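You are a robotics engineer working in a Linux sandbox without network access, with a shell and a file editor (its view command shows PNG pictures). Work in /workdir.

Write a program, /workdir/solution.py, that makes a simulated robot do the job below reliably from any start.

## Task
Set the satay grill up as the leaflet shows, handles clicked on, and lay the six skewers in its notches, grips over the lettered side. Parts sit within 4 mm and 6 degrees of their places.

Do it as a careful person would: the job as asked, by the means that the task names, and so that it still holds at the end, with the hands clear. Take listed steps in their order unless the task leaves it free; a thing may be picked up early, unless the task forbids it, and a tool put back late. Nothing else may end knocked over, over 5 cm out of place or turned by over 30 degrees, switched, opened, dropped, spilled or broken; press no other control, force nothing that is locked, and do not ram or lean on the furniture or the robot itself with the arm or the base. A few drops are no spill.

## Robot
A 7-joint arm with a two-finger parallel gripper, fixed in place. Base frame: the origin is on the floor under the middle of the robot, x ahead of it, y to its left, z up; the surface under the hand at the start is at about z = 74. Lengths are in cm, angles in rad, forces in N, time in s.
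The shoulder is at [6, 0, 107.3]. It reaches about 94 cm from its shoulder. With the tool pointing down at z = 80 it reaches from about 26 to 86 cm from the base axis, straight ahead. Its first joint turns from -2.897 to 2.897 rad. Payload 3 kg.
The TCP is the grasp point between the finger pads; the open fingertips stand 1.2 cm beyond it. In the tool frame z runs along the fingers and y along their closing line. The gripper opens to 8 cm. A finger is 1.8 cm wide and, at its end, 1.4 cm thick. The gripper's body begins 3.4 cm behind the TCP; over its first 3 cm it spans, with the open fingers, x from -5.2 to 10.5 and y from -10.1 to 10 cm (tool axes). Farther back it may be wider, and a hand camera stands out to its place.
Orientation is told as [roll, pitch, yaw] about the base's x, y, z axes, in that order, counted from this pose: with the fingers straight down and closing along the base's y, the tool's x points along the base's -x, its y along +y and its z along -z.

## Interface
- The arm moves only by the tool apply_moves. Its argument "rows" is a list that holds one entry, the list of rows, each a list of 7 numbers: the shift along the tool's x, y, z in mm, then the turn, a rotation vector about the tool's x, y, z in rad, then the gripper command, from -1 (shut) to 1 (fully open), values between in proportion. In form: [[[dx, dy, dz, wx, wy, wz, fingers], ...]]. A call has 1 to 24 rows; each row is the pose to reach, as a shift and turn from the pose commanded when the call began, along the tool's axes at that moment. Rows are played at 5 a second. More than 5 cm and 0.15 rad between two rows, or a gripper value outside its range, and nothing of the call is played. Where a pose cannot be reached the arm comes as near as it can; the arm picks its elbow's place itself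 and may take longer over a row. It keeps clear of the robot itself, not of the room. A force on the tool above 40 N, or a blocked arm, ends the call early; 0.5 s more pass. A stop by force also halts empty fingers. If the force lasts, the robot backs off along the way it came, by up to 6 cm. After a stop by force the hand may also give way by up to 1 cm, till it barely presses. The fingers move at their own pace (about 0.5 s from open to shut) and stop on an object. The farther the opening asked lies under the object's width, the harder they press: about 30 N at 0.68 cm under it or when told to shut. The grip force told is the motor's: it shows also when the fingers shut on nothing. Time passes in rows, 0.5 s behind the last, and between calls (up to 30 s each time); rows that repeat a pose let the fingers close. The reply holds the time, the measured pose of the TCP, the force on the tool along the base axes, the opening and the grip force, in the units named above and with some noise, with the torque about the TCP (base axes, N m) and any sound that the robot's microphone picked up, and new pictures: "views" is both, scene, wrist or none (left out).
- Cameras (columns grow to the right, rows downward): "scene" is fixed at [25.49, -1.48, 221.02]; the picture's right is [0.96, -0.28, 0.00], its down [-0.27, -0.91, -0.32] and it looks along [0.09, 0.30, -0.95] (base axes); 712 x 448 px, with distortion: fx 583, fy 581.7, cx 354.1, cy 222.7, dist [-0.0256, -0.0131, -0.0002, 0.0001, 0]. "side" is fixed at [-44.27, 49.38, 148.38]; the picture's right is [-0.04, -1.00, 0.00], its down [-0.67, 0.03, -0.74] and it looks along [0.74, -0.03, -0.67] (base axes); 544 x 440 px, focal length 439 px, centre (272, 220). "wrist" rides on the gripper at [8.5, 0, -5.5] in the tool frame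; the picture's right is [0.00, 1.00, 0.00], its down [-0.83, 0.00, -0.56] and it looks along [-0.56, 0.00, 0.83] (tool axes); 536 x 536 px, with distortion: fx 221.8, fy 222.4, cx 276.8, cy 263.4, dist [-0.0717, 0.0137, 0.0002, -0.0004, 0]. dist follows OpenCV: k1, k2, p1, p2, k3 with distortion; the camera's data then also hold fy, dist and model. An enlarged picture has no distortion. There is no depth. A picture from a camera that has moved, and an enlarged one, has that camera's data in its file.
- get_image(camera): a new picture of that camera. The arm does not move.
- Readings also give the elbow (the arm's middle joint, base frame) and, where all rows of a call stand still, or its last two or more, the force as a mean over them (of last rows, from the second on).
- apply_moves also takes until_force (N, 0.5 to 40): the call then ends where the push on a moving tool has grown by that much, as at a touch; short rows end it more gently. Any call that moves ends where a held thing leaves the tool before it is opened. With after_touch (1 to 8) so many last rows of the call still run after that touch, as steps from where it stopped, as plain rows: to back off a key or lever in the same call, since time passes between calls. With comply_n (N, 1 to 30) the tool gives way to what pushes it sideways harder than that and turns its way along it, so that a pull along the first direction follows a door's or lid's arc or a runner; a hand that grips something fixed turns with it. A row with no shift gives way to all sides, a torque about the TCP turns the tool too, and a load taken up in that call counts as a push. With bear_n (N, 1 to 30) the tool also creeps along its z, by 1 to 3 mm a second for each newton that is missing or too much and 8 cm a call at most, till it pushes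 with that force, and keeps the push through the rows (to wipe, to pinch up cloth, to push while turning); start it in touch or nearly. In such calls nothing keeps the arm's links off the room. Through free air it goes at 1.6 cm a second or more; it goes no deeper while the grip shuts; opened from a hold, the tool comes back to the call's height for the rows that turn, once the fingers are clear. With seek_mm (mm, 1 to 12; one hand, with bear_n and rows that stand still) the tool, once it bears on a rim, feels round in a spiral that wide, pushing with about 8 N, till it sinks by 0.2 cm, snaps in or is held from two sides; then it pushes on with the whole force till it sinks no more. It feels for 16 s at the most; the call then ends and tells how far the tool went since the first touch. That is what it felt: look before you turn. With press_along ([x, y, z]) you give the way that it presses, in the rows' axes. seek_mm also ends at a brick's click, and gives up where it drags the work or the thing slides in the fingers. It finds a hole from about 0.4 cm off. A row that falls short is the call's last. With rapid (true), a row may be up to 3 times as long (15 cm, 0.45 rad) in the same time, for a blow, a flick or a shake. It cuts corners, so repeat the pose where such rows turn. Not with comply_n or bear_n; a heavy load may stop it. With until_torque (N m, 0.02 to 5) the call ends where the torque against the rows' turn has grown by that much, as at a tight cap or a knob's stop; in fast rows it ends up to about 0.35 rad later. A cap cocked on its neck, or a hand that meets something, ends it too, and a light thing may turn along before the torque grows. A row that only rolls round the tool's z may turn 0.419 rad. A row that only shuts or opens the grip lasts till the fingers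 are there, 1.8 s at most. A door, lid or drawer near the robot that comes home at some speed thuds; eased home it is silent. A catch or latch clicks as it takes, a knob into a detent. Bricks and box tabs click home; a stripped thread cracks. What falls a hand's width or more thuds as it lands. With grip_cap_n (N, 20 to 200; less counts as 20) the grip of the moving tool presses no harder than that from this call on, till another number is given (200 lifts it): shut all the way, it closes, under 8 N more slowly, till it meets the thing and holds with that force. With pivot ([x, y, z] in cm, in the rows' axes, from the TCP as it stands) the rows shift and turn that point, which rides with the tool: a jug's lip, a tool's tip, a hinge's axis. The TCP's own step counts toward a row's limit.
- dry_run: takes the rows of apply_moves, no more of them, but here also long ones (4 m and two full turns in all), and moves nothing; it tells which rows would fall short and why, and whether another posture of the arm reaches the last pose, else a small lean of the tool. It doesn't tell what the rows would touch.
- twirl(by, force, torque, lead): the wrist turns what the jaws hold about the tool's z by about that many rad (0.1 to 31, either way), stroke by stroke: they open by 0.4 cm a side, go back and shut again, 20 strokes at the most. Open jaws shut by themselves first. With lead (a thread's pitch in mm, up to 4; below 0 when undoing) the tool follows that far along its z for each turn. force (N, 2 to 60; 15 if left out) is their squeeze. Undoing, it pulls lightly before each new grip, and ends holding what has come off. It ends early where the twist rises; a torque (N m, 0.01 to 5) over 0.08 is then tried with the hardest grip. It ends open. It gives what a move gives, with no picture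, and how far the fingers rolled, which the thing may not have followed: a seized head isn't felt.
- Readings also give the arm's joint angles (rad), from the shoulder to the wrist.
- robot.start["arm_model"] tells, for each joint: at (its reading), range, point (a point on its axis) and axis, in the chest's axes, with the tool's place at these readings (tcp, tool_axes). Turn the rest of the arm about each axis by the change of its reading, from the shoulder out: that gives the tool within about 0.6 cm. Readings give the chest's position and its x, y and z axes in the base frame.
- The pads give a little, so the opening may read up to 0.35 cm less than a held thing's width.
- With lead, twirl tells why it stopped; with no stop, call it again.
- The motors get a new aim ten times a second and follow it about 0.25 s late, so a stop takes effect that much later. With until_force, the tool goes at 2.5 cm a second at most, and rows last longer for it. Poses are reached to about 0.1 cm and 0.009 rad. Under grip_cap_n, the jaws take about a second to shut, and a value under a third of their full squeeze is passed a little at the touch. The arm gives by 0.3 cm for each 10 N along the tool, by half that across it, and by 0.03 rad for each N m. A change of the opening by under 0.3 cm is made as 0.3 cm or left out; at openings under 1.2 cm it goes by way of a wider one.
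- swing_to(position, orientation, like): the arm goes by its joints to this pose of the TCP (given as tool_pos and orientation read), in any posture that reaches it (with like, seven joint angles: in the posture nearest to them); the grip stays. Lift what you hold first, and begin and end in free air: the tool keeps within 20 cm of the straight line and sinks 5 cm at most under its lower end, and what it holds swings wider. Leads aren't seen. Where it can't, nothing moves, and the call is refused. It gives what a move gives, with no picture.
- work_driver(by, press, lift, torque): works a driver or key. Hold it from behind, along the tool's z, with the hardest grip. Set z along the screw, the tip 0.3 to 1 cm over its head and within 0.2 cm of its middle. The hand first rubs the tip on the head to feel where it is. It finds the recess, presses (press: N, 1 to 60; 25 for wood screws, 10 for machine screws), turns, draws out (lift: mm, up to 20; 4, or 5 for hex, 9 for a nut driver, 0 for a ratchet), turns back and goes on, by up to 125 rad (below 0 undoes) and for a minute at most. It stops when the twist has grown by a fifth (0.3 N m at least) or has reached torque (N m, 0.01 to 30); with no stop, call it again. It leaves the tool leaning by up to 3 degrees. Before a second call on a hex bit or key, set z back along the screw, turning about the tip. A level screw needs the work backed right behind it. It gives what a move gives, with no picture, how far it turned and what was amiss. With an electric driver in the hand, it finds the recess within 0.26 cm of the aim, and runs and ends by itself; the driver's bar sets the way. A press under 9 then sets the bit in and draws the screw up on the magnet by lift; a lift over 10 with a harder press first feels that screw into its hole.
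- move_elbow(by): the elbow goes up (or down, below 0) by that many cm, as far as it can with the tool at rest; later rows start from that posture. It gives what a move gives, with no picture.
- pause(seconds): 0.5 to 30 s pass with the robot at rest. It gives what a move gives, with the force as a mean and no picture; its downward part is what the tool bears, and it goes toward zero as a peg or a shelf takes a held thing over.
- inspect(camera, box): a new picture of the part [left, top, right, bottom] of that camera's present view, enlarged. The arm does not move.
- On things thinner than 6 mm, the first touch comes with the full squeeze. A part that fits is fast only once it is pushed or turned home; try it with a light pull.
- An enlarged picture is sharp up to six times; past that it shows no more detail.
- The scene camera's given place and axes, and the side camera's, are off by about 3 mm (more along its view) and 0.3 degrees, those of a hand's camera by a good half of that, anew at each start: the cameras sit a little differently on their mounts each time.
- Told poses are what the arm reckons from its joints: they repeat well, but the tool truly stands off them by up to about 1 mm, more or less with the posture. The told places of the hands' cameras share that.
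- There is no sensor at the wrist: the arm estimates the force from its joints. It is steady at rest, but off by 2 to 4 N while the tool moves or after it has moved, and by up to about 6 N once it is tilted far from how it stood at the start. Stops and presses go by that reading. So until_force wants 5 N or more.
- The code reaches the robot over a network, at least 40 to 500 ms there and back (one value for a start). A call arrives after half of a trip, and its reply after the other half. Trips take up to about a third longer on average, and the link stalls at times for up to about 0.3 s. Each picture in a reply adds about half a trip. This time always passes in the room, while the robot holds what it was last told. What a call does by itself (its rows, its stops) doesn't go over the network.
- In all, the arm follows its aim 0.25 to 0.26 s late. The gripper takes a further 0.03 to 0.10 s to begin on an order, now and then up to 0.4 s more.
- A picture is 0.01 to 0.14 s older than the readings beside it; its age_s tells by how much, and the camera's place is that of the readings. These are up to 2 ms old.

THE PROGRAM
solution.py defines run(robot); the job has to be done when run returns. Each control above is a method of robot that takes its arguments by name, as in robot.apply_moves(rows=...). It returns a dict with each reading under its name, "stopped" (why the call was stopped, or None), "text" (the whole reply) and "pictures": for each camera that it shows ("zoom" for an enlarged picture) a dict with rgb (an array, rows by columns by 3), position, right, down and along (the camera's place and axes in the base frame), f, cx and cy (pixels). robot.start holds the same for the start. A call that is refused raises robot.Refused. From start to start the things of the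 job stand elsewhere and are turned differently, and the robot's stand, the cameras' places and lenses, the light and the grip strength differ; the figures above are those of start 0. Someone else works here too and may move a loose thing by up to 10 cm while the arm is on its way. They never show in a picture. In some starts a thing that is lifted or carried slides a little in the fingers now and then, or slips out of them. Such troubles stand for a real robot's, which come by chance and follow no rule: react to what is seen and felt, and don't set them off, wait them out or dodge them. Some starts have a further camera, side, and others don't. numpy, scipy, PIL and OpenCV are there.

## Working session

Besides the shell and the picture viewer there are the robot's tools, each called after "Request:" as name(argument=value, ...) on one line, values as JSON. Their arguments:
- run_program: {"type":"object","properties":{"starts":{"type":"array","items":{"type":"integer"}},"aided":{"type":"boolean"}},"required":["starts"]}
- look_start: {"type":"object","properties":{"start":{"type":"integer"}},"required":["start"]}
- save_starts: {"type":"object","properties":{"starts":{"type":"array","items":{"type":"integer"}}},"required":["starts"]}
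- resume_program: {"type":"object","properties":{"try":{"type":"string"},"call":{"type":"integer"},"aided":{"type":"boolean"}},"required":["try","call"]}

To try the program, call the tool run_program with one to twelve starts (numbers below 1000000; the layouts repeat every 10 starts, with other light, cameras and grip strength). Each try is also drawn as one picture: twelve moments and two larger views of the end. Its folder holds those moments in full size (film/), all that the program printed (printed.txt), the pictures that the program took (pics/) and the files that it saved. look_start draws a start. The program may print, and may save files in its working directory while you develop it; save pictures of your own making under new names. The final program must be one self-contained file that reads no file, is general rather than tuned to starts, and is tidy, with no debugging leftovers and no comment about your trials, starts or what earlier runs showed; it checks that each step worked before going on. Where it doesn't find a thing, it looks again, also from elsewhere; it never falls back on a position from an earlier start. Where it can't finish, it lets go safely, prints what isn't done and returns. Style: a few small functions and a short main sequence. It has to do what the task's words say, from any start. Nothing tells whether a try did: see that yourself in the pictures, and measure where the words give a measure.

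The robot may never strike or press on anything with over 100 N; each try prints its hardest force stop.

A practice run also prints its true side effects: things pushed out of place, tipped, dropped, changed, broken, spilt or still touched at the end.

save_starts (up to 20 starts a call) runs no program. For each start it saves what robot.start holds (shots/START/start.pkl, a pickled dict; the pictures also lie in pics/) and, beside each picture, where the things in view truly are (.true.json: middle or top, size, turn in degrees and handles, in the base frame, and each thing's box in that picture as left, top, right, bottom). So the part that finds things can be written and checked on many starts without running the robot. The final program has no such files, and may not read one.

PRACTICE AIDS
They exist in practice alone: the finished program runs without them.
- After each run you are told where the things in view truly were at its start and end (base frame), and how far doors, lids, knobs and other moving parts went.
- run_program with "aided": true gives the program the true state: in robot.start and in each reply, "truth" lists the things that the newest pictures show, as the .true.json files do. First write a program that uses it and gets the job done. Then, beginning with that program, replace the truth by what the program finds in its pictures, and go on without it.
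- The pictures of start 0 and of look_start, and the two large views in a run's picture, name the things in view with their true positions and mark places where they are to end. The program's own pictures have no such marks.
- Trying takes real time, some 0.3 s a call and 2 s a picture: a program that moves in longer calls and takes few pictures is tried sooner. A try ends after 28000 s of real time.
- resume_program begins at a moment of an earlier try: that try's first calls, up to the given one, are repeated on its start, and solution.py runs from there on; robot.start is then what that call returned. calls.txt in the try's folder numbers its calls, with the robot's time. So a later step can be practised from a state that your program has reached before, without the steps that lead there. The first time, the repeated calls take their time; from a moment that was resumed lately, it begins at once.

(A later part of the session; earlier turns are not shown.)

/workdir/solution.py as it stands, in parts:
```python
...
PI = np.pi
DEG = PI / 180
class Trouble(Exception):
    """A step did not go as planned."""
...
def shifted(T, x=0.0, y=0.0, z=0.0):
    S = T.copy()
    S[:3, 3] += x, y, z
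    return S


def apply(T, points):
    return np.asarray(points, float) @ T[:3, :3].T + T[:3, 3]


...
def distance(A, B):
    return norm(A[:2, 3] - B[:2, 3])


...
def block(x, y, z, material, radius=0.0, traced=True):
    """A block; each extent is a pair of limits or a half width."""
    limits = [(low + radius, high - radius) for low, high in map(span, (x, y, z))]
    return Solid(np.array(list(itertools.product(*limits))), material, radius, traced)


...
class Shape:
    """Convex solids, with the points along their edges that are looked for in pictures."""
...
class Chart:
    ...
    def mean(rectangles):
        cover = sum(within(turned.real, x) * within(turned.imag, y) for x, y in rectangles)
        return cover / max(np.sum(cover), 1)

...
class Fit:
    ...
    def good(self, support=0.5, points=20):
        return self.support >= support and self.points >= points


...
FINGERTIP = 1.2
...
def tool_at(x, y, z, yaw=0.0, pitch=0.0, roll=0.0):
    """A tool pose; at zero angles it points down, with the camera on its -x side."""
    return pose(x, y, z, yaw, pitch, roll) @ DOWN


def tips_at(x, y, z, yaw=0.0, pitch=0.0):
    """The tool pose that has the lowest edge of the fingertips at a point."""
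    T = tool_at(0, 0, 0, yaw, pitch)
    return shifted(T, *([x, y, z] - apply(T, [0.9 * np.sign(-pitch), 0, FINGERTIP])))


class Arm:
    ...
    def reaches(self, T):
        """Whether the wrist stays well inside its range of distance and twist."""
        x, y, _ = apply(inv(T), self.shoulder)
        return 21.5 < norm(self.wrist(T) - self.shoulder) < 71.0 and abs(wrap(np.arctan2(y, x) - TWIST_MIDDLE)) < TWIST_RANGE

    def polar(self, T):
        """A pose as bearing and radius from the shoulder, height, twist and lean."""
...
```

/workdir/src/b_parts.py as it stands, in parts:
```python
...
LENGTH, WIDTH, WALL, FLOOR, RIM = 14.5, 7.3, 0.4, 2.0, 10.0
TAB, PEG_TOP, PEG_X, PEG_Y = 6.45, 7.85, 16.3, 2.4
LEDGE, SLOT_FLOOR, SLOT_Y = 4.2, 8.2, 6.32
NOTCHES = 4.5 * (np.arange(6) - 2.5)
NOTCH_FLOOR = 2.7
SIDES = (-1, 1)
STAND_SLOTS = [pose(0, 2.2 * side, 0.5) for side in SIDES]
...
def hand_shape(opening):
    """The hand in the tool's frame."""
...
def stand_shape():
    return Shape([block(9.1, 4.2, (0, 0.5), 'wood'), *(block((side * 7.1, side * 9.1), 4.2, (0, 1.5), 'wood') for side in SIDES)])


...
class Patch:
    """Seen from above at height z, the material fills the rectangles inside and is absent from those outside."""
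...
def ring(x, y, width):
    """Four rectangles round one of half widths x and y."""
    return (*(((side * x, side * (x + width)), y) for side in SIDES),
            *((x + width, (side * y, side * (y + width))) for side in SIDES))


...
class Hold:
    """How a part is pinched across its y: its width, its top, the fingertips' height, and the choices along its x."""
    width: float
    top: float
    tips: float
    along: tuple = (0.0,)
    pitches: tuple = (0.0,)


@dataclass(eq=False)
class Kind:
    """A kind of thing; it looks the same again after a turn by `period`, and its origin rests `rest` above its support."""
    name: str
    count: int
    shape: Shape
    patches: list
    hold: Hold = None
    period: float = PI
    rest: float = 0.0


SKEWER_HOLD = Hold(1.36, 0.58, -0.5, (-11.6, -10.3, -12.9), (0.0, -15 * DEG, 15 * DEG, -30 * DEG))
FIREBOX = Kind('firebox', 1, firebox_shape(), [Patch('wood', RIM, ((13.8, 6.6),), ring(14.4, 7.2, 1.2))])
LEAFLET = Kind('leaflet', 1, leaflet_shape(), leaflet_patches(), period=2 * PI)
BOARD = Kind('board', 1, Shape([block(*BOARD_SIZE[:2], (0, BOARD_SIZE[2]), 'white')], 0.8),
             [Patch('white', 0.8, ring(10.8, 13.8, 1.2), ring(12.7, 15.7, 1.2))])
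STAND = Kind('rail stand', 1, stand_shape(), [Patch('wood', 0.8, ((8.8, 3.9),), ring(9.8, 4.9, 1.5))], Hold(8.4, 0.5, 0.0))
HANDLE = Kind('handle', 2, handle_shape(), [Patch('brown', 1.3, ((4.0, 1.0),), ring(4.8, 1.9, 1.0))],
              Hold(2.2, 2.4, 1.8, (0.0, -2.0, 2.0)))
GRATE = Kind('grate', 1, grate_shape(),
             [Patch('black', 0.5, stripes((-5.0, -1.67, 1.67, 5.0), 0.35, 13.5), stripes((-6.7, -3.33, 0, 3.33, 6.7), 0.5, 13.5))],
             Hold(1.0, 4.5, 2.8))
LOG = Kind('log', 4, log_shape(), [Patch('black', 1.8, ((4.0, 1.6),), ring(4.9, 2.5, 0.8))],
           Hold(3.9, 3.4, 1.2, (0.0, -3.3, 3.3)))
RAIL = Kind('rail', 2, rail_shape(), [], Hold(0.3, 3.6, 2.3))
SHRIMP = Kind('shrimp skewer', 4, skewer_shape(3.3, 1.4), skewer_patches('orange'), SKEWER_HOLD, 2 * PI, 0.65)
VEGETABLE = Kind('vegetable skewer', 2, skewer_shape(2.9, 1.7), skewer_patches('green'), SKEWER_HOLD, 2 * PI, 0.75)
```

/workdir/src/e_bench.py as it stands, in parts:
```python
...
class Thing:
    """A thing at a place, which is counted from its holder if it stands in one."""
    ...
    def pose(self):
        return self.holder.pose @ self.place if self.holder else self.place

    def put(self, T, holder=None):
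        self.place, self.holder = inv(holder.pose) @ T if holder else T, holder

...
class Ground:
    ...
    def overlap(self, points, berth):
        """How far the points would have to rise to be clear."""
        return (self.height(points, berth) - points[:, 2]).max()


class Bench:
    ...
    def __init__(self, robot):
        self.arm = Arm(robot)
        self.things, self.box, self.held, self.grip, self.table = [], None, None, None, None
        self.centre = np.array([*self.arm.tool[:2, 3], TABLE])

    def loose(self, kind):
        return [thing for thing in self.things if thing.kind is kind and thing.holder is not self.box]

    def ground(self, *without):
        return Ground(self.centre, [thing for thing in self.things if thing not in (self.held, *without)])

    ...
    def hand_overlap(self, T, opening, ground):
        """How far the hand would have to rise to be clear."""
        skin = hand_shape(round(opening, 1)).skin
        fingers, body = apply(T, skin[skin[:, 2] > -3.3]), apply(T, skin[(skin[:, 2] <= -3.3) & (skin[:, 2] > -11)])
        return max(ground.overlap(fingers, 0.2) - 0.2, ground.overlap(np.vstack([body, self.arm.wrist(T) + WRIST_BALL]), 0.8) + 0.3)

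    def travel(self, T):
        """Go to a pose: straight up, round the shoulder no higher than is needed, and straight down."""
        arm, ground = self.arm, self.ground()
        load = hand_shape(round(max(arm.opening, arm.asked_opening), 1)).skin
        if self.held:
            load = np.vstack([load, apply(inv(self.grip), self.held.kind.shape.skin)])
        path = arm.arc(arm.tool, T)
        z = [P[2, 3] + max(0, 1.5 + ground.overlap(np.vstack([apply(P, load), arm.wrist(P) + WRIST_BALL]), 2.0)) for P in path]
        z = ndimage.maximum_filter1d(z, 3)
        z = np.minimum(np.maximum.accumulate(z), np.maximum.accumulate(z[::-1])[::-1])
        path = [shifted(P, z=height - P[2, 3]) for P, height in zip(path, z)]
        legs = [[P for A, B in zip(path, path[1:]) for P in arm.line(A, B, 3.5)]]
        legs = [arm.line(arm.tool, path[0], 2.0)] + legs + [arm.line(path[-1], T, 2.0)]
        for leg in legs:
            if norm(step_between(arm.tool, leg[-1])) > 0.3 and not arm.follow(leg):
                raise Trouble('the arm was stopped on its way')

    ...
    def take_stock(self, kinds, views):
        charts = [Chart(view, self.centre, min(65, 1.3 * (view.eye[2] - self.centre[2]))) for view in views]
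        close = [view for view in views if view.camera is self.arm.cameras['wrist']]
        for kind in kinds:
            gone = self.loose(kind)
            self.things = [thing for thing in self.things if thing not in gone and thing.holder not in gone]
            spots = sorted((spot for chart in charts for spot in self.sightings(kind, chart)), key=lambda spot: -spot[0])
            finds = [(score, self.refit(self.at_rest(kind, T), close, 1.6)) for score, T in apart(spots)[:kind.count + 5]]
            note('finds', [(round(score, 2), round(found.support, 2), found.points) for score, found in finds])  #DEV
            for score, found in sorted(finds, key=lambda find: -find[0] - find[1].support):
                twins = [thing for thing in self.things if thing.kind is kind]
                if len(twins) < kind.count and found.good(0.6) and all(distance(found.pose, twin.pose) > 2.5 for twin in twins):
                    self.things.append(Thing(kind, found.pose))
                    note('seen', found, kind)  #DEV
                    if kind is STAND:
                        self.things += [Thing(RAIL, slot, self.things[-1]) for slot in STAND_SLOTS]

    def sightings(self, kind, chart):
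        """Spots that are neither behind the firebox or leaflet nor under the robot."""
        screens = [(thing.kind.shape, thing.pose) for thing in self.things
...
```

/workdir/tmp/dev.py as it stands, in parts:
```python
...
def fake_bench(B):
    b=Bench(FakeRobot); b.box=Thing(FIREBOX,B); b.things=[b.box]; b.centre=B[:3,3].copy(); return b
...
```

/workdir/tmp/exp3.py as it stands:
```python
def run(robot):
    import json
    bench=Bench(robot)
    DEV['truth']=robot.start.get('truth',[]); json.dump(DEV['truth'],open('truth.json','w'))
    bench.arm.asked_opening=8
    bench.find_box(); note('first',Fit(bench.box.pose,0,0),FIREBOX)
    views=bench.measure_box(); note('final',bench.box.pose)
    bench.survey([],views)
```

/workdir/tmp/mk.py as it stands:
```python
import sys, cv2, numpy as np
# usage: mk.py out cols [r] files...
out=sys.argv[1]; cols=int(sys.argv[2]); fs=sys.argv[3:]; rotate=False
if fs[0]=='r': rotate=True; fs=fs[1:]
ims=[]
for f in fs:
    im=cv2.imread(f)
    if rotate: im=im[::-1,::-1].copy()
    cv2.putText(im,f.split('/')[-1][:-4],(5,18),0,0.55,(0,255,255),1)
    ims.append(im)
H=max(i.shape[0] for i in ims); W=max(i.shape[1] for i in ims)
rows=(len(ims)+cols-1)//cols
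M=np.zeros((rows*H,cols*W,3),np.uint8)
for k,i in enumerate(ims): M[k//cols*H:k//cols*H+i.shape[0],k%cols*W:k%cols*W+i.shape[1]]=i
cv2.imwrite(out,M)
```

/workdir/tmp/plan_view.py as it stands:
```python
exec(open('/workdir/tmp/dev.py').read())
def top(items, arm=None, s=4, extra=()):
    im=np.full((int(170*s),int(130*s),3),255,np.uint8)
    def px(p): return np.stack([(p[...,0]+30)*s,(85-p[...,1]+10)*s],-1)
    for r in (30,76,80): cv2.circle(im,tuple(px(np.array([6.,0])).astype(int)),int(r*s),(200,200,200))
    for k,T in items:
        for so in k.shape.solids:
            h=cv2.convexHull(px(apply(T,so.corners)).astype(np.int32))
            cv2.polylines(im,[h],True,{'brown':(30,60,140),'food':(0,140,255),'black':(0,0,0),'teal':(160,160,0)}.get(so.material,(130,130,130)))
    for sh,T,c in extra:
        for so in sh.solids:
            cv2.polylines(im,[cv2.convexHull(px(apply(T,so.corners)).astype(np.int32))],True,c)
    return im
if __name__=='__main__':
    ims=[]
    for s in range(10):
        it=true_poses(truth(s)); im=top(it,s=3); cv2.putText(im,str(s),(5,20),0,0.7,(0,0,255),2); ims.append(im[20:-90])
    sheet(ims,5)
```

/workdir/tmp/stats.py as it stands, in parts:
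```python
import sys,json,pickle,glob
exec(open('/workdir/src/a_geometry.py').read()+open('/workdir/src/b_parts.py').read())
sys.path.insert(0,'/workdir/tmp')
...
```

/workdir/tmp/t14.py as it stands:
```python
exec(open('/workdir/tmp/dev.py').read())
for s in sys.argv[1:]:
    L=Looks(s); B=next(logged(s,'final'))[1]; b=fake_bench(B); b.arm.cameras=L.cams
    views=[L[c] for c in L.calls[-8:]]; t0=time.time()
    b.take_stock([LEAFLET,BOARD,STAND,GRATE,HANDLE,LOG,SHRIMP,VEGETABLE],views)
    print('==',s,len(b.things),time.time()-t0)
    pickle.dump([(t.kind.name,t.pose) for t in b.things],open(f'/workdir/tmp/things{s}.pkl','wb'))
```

```bash
cd /workdir && python - <<'EOF'
import re
p='src/b_parts.py'; s=open(p).read()
s=s.replace("""    return Shape([block(9.1, 4.2, (0, 0.5), 'wood'), *(block((side * 7.1, side * 9.1), 4.2, (0, 1.5), 'wood') for side in SIDES)])""",
"""    return Shape([block(9, 4, (0, 0.5), 'wood'), *(block((side * 7, side * 9), 4, (0, 1.5), 'wood') for side in SIDES)])""")
s=s.replace('''    """How a part is pinched across its y: its width, its top, the fingertips' height, and the choices along its x."""
    width: float
    top: float
    tips: float
    along: tuple = (0.0,)
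    pitches: tuple = (0.0,)
''','''    """How a part is pinched: its width and top there, the fingertips' height, and the choices of place and angle."""
    width: float
    top: float
    tips: float
    along: tuple = (0.0,)
    pitches: tuple = (0.0,)
    yaws: tuple = (0.0, PI)
    release: float = 1.2
''')
s=s.replace("(0.0, -15 * DEG, 15 * DEG, -30 * DEG))","(0.0, 15 * DEG, -15 * DEG, 30 * DEG))")
s=s.replace("[Patch('wood', 0.8, ((8.8, 3.9),), ring(9.8, 4.9, 1.5))], Hold(8.4, 0.5, 0.0))","[Patch('wood', 0.8, ((8.7, 3.7),), ring(9.7, 4.7, 1.5))],\n             Hold(2.0, 1.5, 0.7, (8.0, -8.0), yaws=(PI / 2, -PI / 2)))")
s=s.replace("Hold(2.2, 2.4, 1.8, (0.0, -2.0, 2.0)))","Hold(2.2, 2.4, 1.8, (0.0, -2.0, 2.0), release=0.5))")
s=s.replace("Hold(3.9, 3.4, 1.2, (0.0, -3.3, 3.3)))","Hold(3.9, 3.4, 1.2, (0.0, -3.3, 3.3), release=0.3))")
s+='''

@dataclass(eq=False)
class Seat:
    """A place in the firebox; its part is let go `drop` above it."""
    kind: Kind
    place: np.ndarray
    drop: float = 0.05


SEATS = [*(Seat(HANDLE, pose(side * PEG_X, 0, TAB, PI / 2), RIM + 0.12 - TAB - HANDLE.hold.tips) for side in SIDES),
         Seat(GRATE, pose(0, 0, LEDGE, PI / 2)),
         *(Seat(LOG, pose(x, 0, LEDGE + 0.6, PI / 2)) for x in (-9.4, 9.4, -3.75, 3.75)),
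         *(Seat(RAIL, pose(0, side * SLOT_Y, SLOT_FLOOR)) for side in SIDES),
         *(Seat(VEGETABLE if i % 3 == 1 else SHRIMP, pose(NOTCHES[i], 0, SLOT_FLOOR + NOTCH_FLOOR + 0.1, PI / 2))
           for i in (0, 2, 1, 3, 5, 4))]
'''
open(p,'w').write(s)

p='src/e_bench.py'; s=open(p).read()
s=s.replace('''    def travel(self, T):''','''    def is_free(self, T, opening, ground):
        return self.arm.reaches(T) and self.hand_overlap(T, opening, ground) <= 0

    def travel(self, T):''')
s=s.replace("found.good(0.6) and all(distance(found.pose, twin.pose) > 2.5 for twin in twins):","found.good(max(0.4, 1.15 - score)) and all(distance(found.pose, twin.pose) > 2.5 for twin in twins):")
open(p,'w').write(s)
EOF
cat > src/f_plans.py <<'EOF'


# ---------------------------------------------------------------- planning

@dataclass
class Plan:
    """Where the tool meets a thing, in the thing's frame; then it is to be slid by `shift` or put at `goal`."""
    thing: Thing
    grip: np.ndarray
    opening: float
    goal: np.ndarray = None
    shift: np.ndarray = None

    @property
    def tool(self):
        return self.thing.pose @ self.grip


def grips(kind):
    """The tool's poses for pinching a part, in the part's frame, the best first."""
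    hold = kind.hold
    return [tool_at(x, 0, hold.tips + FINGERTIP * np.cos(pitch) + 0.9 * abs(np.sin(pitch)), yaw, pitch)
            for pitch in hold.pitches for x in hold.along for yaw in hold.yaws]


def presses(kind):
    """The tool's poses for pressing on top of a part, in the part's frame, the best first."""
    return [tips_at(x, 0, kind.hold.top, yaw, pitch * DEG)
            for pitch in (0, 15, 25, 35, 45) for x in kind.hold.along for yaw in np.arange(12) * PI / 6]


def ways_in(bench, seat):
    """The pairs of grip and goal (in the firebox's frame) with which the hand can fill a seat."""
    kind = seat.kind
    ground = bench.ground(*(thing for thing in bench.things if thing.kind is kind))
    goals = [seat.place @ pose(yaw=yaw) for yaw in np.arange(0, 2 * PI, kind.period)]
    return [(grip, goal) for grip in grips(kind) for goal in goals
            if bench.is_free(shifted(bench.box.pose @ goal @ grip, z=seat.drop), kind.hold.width + kind.hold.release, ground)]


def plan_grasp(bench, thing, ways, ground, shift=(0, 0), rooms=(1.6, 0.8)):
    """The best grasp of a thing, as it would lie after a shift; None if there is none."""
    for room in rooms:
        for grip, goal in ways:
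            if bench.is_free(shifted(thing.pose @ grip, *shift), thing.kind.hold.width + room, ground):
                return Plan(thing, grip, thing.kind.hold.width + room, goal)
    return None


def slides(bench, parts, ways, ground, obstacles):
    """Free shifts along the table after which the parts can be grasped with room to spare, the shortest first."""
    skin = np.vstack([apply(thing.pose, thing.kind.shape.skin) for thing in {*parts, parts[0].holder or parts[0]}])
    found = []
    for bearing in np.arange(36) * PI / 18:
        graspable = 0
        for length in range(1, 35):
            shift = length * np.array([np.cos(bearing), np.sin(bearing)])
            if obstacles.overlap(skin + [*shift, 0], 0.2) > 0.4 or not bench.on_table(skin.mean(axis=0)[:2] + shift):
                break
            graspable = graspable + 1 if all(plan_grasp(bench, part, ways, ground, shift, [1.6]) for part in parts) else 0
            if graspable == 3:
                found.append(shift)
                break
    return sorted(found, key=norm)


def plan_slide(bench, thing, shift, ground):
    """How to hold a thing all the way through a shift: the stand by an end block, the rest by pressing on top."""
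    opening = STAND.hold.width + 1.6 if thing.kind is STAND else 0.0
    for grip in grips(STAND) if opening else presses(thing.kind):
        shares = np.linspace(0, 1, int(norm(shift)) + 2)
        if all(bench.is_free(shifted(thing.pose @ grip, *share * shift), opening, ground) for share in shares):
            return Plan(thing, grip, opening, shift=shift)
    return None


def plan_fetch(bench, seat):
    """A grasp of a part for the seat; failing that, a slide that brings one within grasp."""
    ways = ways_in(bench, seat)
    parts = sorted(bench.loose(seat.kind), key=lambda part: bench.arm.polar(pose(*part.grip_point))[1])
    for part in parts:
        if plan := plan_grasp(bench, part, ways, bench.ground(part)):
            return plan
    pushable = [thing for thing in bench.things if thing.kind.hold and thing.kind is not STAND and not thing.holder]
    for pushed in ([], pushable):
        for part in parts:
            mover = part.holder or part
            cargo = [other for other in parts if (other.holder or other) is mover]
            ground = bench.ground(mover, *cargo)
            for shift in slides(bench, cargo, ways, ground, bench.ground(mover, *cargo, *pushed)):
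                if plan := plan_slide(bench, mover, shift, ground):
                    return plan
    raise Trouble(f'no {seat.kind.name} can be reached')
EOF
python - <<'EOF'
p='/workdir/src/e_bench.py'; s=open(p).read()
s=s.replace('''    def ground(self, *without):''','''    def on_table(self, point):
        """Whether a point lies between things that have been seen standing on the table."""
        return (ConvexHull(self.table).equations @ [*point, 1] < 0).all()

    def ground(self, *without):''')
s=s.replace("self.things, self.box, self.held, self.grip, self.table = [], None, None, None, None","self.things, self.box, self.held, self.grip, self.table = [], None, None, None, []")
s=s.replace("""                        self.things += [Thing(RAIL, slot, self.things[-1]) for slot in STAND_SLOTS]
""","""                        self.things += [Thing(RAIL, slot, self.things[-1]) for slot in STAND_SLOTS]
        self.table += [corner[:2] for thing in self.things if thing.kind is not LEAFLET
                       for corner in apply(thing.pose, thing.kind.shape.corners)]
""")
open(p,'w').write(s)
EOF
cat src/[a-y]_*.py tmp/devtail.py tmp/exp3.py > solution.py; (python tmp/t14.py 21 22 23 24 > tmp/o1.txt &  python tmp/t14.py 25 26 27 28 > tmp/o2.txt; wait); grep -h -E "==|stand" tmp/o1.txt tmp/o2.txt
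```

```text
[0 0s] seen [43.78 23.84 74.12 133.83 -0.01 0.04] s=0.93 n=587 rail stand
== 21 19 49.940481424331665
[0 0s] seen [38.75 18.89 74.13 129.7 -0.06 0.05] s=0.94 n=661 rail stand
== 22 19 39.96885013580322
[0 0s] seen [37.48 18.37 74.06 88.48 0.11 0.01] s=0.92 n=564 rail stand
== 23 19 49.088961601257324
[0 0s] seen [43.83 9.68 74.08 130.83 -0.16 0.01] s=0.91 n=618 rail stand
== 24 19 56.260213136672974
[0 0s] seen [34.97 31.39 74.08 135.9 -0.07 0.05] s=0.75 n=657 rail stand
== 25 19 51.2325758934021
[0 0s] seen [27.79 31.54 74.04 132.98 0.04 -0.03] s=0.91 n=650 rail stand
== 26 19 49.27175498008728
[0 0s] seen [30.2 37.17 74.04 135.01 -0.01 0.02] s=0.89 n=634 rail stand
== 27 19 53.2769136428833
[0 0s] seen [43.62 17.83 74.11 82.54 -0.06 -0.04] s=0.92 n=619 rail stand
== 28 19 50.649832010269165
```

Request:
run_program(starts=[20,29], aided=true)

```text
start 20: the program ran to its end; ended at 46 s after 29 calls; force stops 0; side effects: none; picture: runs/014_start20/film.png
truly, at the start (base frame, cm): grill firebox middle [39.8, 41.1, 79.1], turned -46.0 degrees; fire grate middle [20.2, 57.0, 76.2], turned 46.0 degrees; charcoal log middle [9.3, 65.1, 75.7], turned 103.0 degrees; charcoal log middle [36.2, 80.6, 75.7], turned 87.0 degrees; charcoal log middle [12.3, 75.1, 75.7], turned -147.0 degrees; charcoal log middle [23.5, 80.1, 75.7], turned 25.0 degrees; notched rail middle [27.5, 29.0, 76.3], turned -41.0 degrees; notched rail middle [30.3, 32.3, 76.3], turned -41.0 degrees; shrimp skewer middle [47.5, 7.2, 75.4], turned -123.0 degrees; vegetable skewer middle [72.4, 19.7, 75.6], turned -150.0 degrees; shrimp skewer middle [56.6, 9.7, 75.5], turned 45.0 degrees; shrimp skewer middle [60.2, 13.3, 75.5], turned 45.0 degrees;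 vegetable skewer middle [67.7, 38.6, 74.8], turned -143.0 degrees; shrimp skewer middle [63.8, 16.9, 75.5], turned 45.0 degrees; grill handle middle [-5.2, 65.8, 75.2], turned -88.0 degrees; grill handle middle [3.4, 53.8, 75.2], turned 150.0 degrees
truly, at the end (base frame, cm): grill firebox middle [39.8, 41.1, 79.1], turned -46.0 degrees; fire grate middle [20.2, 57.0, 76.2], turned 46.0 degrees; charcoal log middle [9.3, 65.1, 75.7], turned 103.0 degrees; charcoal log middle [36.2, 80.6, 75.7], turned 87.0 degrees; charcoal log middle [12.3, 75.1, 75.7], turned -147.0 degrees; charcoal log middle [23.5, 80.1, 75.7], turned 25.0 degrees; notched rail middle [27.5, 29.0, 76.3], turned -41.0 degrees; notched rail middle [30.3, 32.3, 76.3], turned -41.0 degrees; shrimp skewer middle [47.5, 7.2, 75.4], turned -123.0 degrees; vegetable skewer middle [72.4, 19.7, 75.6], turned -150.0 degrees; shrimp skewer middle [56.6, 9.7, 75.5], turned 45.0 degrees; shrimp skewer middle [60.2, 13.3, 75.5], turned 45.0 degrees; vegetable skewer middle [67.7, 38.6, 74.8], turned -143.0 degrees; shrimp skewer middle [63.8, 16.9, 75.5], turned 45.0 degrees; grill handle middle [-5.2, 65.8, 75.2], turned -88.0 degrees; grill handle middle [3.4, 53.8, 75.2], turned 150.0 degrees

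start 29: the program ran to its end; ended at 40 s after 25 calls; force stops 0; side effects: none; picture: runs/014_start29/film.png
truly, at the start (base frame, cm): grill firebox middle [39.6, 45.7, 79.1], turned 137.0 degrees; fire grate middle [15.9, 58.4, 76.2], turned 41.0 degrees; charcoal log middle [-11.6, 60.9, 75.7], turned 38.0 degrees; charcoal log middle [-1.9, 75.0, 75.7], turned 41.0 degrees; charcoal log middle [35.2, 78.9, 75.7], turned 78.0 degrees; charcoal log middle [17.1, 80.9, 75.7], turned -49.0 degrees; notched rail middle [23.8, 24.9, 76.3], turned -44.0 degrees; notched rail middle [26.9, 28.0, 76.3], turned -44.0 degrees; shrimp skewer middle [46.9, 5.8, 75.5], turned 45.0 degrees; vegetable skewer middle [61.2, 20.3, 75.6], turned 45.0 degrees; shrimp skewer middle [50.5, 9.4, 75.5], turned 45.0 degrees; shrimp skewer middle [54.0, 13.0, 75.5], turned 45.0 degrees; vegetable skewer middle [75.8, 29.5, 74.9], turned 101.0 degrees; shrimp skewer middle [57.6, 16.7, 75.5], turned 45.0 degrees; grill handle middle [6.2, 63.3, 75.2], turned 143.0 degrees; grill handle middle [21.5, 41.7, 75.2], turned -137.0 degrees
truly, at the end (base frame, cm): grill firebox middle [39.6, 45.7, 79.1], turned 137.0 degrees; fire grate middle [15.9, 58.4, 76.2], turned 41.0 degrees; charcoal log middle [-11.6, 60.9, 75.7], turned 38.0 degrees; charcoal log middle [-1.9, 75.0, 75.7], turned 41.0 degrees; charcoal log middle [35.2, 78.9, 75.7], turned 78.0 degrees; charcoal log middle [17.1, 80.9, 75.7], turned -49.0 degrees; notched rail middle [23.8, 24.9, 76.3], turned -44.0 degrees; notched rail middle [26.9, 28.0, 76.3], turned -44.0 degrees; shrimp skewer middle [46.9, 5.8, 75.5], turned 45.0 degrees; vegetable skewer middle [61.2, 20.3, 75.6],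 turned 45.0 degrees; shrimp skewer middle [50.5, 9.4, 75.5], turned 45.0 degrees; shrimp skewer middle [54.0, 13.0, 75.5], turned 45.0 degrees; vegetable skewer middle [75.8, 29.5, 74.9], turned 101.0 degrees; shrimp skewer middle [57.6, 16.7, 75.5], turned 45.0 degrees; grill handle middle [6.2, 63.3, 75.2], turned 143.0 degrees; grill handle middle [21.5, 41.7, 75.2], turned -137.0 degrees
```

```bash
cd /workdir && (python tmp/t14.py 20 > tmp/o1.txt &  python tmp/t14.py 29 > tmp/o2.txt; wait); grep -h -E "==" tmp/o1.txt tmp/o2.txt
cat > tmp/t17.py <<'EOF'
exec(open('/workdir/tmp/plan_view.py').read().split("if __name__")[0])
KINDS={k.name:k for k in (FIREBOX,LEAFLET,BOARD,STAND,GRATE,HANDLE,LOG,RAIL,SHRIMP,VEGETABLE)}
def load(s):
    items=pickle.load(open(f'/workdir/tmp/things{s}.pkl','rb')); b=fake_bench(items[0][1])
    for n,T in items[1:]:
        t=Thing(KINDS[n],T); b.things.append(t)
        if t.kind is RAIL: t.put(T,b.loose(STAND)[0])
    b.table=[c[:2] for t in b.things if t.kind is not LEAFLET for c in apply(t.pose,t.kind.shape.corners)]
    return b
if __name__=='__main__':
  for s in sys.argv[1:]:
    b=load(s); extra=[]; items=[(t.kind,t.pose) for t in b.things]; out=[]; t00=time.time(); home=b.loose(STAND)[0].pose
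    for seat in SEATS:
        for k in range(3):
            t0=time.time()
            try: p=plan_fetch(b,seat)
            except Trouble as e:
                out.append(f'!!{e}'); b.loose(seat.kind)[0].put(seat.place,b.box); break
            pol=b.arm.polar(p.tool); lean=np.arccos(-p.tool[2,2])/DEG
            if p.shift is not None:
                out.append(f'slide {p.thing.kind.name[:5]} r{pol[1]:.0f} l{lean:.0f} d{norm(p.shift):.0f} ({time.time()-t0:.0f}s)')
                extra+=[(hand_shape(p.opening),p.tool,(255,0,0)),(p.thing.kind.shape,shifted(p.thing.pose,*p.shift),(0,0,255))]
                p.thing.put(shifted(p.thing.pose,*p.shift))
            else:
                out.append(f'{p.thing.kind.name[:4]} r{pol[1]:.0f}'+(f' l{lean:.0f}' if lean>1 else '')+(f' x{p.grip[0,3]:.0f}' if abs(p.grip[0,3]-p.thing.kind.hold.along[0])>.1 else '')+(' tight' if p.opening-p.thing.kind.hold.width<1 else ''))
                p.thing.put(b.box.pose@p.goal,b.box); break
        if seat is SEATS[8]: b.loose(STAND)[0].put(home)
    print(s,f'{time.time()-t00:.0f}s',' | '.join(out)); cv2.imwrite(f'/workdir/tmp/plan{s}.png',top(items,s=3.8,extra=extra)[10:-110,30:])
EOF
(python tmp/t17.py 20 21 22 23 24 > tmp/o1.txt &  python tmp/t17.py 25 26 27 28 29 > tmp/o2.txt; wait); cat tmp/o1.txt tmp/o2.txt; python tmp/mk.py tmp/a.png 4 tmp/plan2?.png
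```

```text
== 20 19 49.836498975753784
== 29 19 47.04774618148804
20 8s hand r54 | hand r67 | slide grate r59 l0 d7 (0s) | grat r55 | !!no log can be reached | !!no log can be reached | log r73 x-3 | slide log r83 l15 d3 (0s) | log r76 x-3 | slide rail  r40 l0 d20 (1s) | rail r39 | rail r43 | shri r36 l6 | shri r57 l2 | vege r68 l5 | shri r61 l3 | !!no shrimp skewer can be reached | slide veget r72 l4 d5 (1s) | vege r71 l16 x-10
21 5s hand r46 | hand r56 | grat r62 | !!no log can be reached | !!no log can be reached | log r61 x-3 | slide log r70 l15 d7 (1s) | log r73 x3 | slide rail  r44 l0 d19 (0s) | rail r37 | rail r42 | shri r52 l16 x-10 | shri r71 | vege r76 l6 tight | shri r75 | shri r79 l5 | vege r82 l16
22 6s hand r41 | hand r62 | slide grate r58 l0 d3 (0s) | grat r59 | !!no log can be reached | !!no log can be reached | slide log r81 l15 d3 (0s) | log r78 x-3 | slide log r86 l35 d11 (0s) | log r77 x-3 | slide rail  r37 l0 d12 (0s) | rail r29 | rail r34 | shri r64 l3 | shri r68 l3 | vege r76 l7 | shri r72 l16 x-13 tight | !!no shrimp skewer can be reached | slide veget r74 l3 d11 (2s) | vege r74 l3 x-10
23 6s hand r56 | hand r69 | slide grate r63 l0 d3 (0s) | grat r66 | !!no log can be reached | !!no log can be reached | !!no log can be reached | !!no log can be reached | slide rail  r41 l0 d17 (0s) | rail r44 | rail r47 | shri r37 l4 | shri r45 | vege r62 l5 | shri r49 l2 | shri r54 | slide veget r64 l28 d22 (1s) | vege r61 l3 x-10
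24 6s hand r31 | hand r41 | grat r50 | !!no log can be reached | !!no log can be reached | log r53 x-3 | log r55 x-3 | rail r37 | slide rail  r36 l0 d4 (0s) | rail r39 | shri r49 l9 | shri r77 l1 | vege r83 l15 x-10 | shri r79 l2 x-10 | !!no shrimp skewer can be reached | slide veget r87 l34 d4 (0s) | vege r83 l30
25 6s hand r46 | hand r56 | slide grate r66 l0 d5 (0s) | grat r71 | !!no log can be reached | !!no log can be reached | log r68 x-3 | slide log r87 l35 d9 (0s) | log r77 x-3 | slide rail  r44 l0 d12 (1s) | rail r37 | rail r41 | shri r64 l3 | shri r69 l6 x-13 tight | vege r71 l8 x-13 tight | shri r72 l4 | !!no shrimp skewer can be reached | vege r76 l4
26 7s hand r44 | hand r55 | slide grate r62 l0 d3 (0s) | grat r65 | !!no log can be reached | !!no log can be reached | log r68 x-3 | log r76 x-3 | slide rail  r41 l0 d8 (0s) | rail r29 | rail r33 | shri r51 l5 x-13 | shri r57 l1 | vege r69 l5 | shri r61 l3 | shri r65 l2 | !!no vegetable skewer can be reached
27 6s hand r48 | hand r65 | slide grate r67 l0 d6 (0s) | grat r63 | !!no log can be reached | !!no log can be reached | slide log r77 l0 d11 (0s) | log r79 x3 | slide log r84 l25 d7 (0s) | log r77 x-3 | rail r42 | slide rail  r47 l0 d7 (0s) | rail r40 | shri r47 l1 | shri r49 l1 | vege r73 l7 | shri r65 l2 | !!no shrimp skewer can be reached | vege r73
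28 6s hand r60 | slide handl r84 l15 d7 (0s) | hand r78 | slide grate r67 l0 d6 (0s) | grat r63 | !!no log can be reached | !!no log can be reached | !!no log can be reached | !!no log can be reached | rail r40 | slide rail  r46 l0 d7 (0s) | rail r40 | shri r44 l3 | shri r48 l4 | vege r61 l2 | shri r52 l3 | shri r57 l1 | slide veget r79 l48 d6 (1s) | vege r74 l7 x-10
29 5s hand r63 | slide handl r44 l0 d7 (1s) | hand r43 | grat r59 | !!no log can be reached | !!no log can be reached | log r60 x-3 | slide log r84 l25 d7 (0s) | log r77 x3 | rail r31 | rail r35 | shri r51 l2 | shri r55 l4 | vege r63 l3 | shri r59 l4 | !!no shrimp skewer can be reached | vege r85 l29
```

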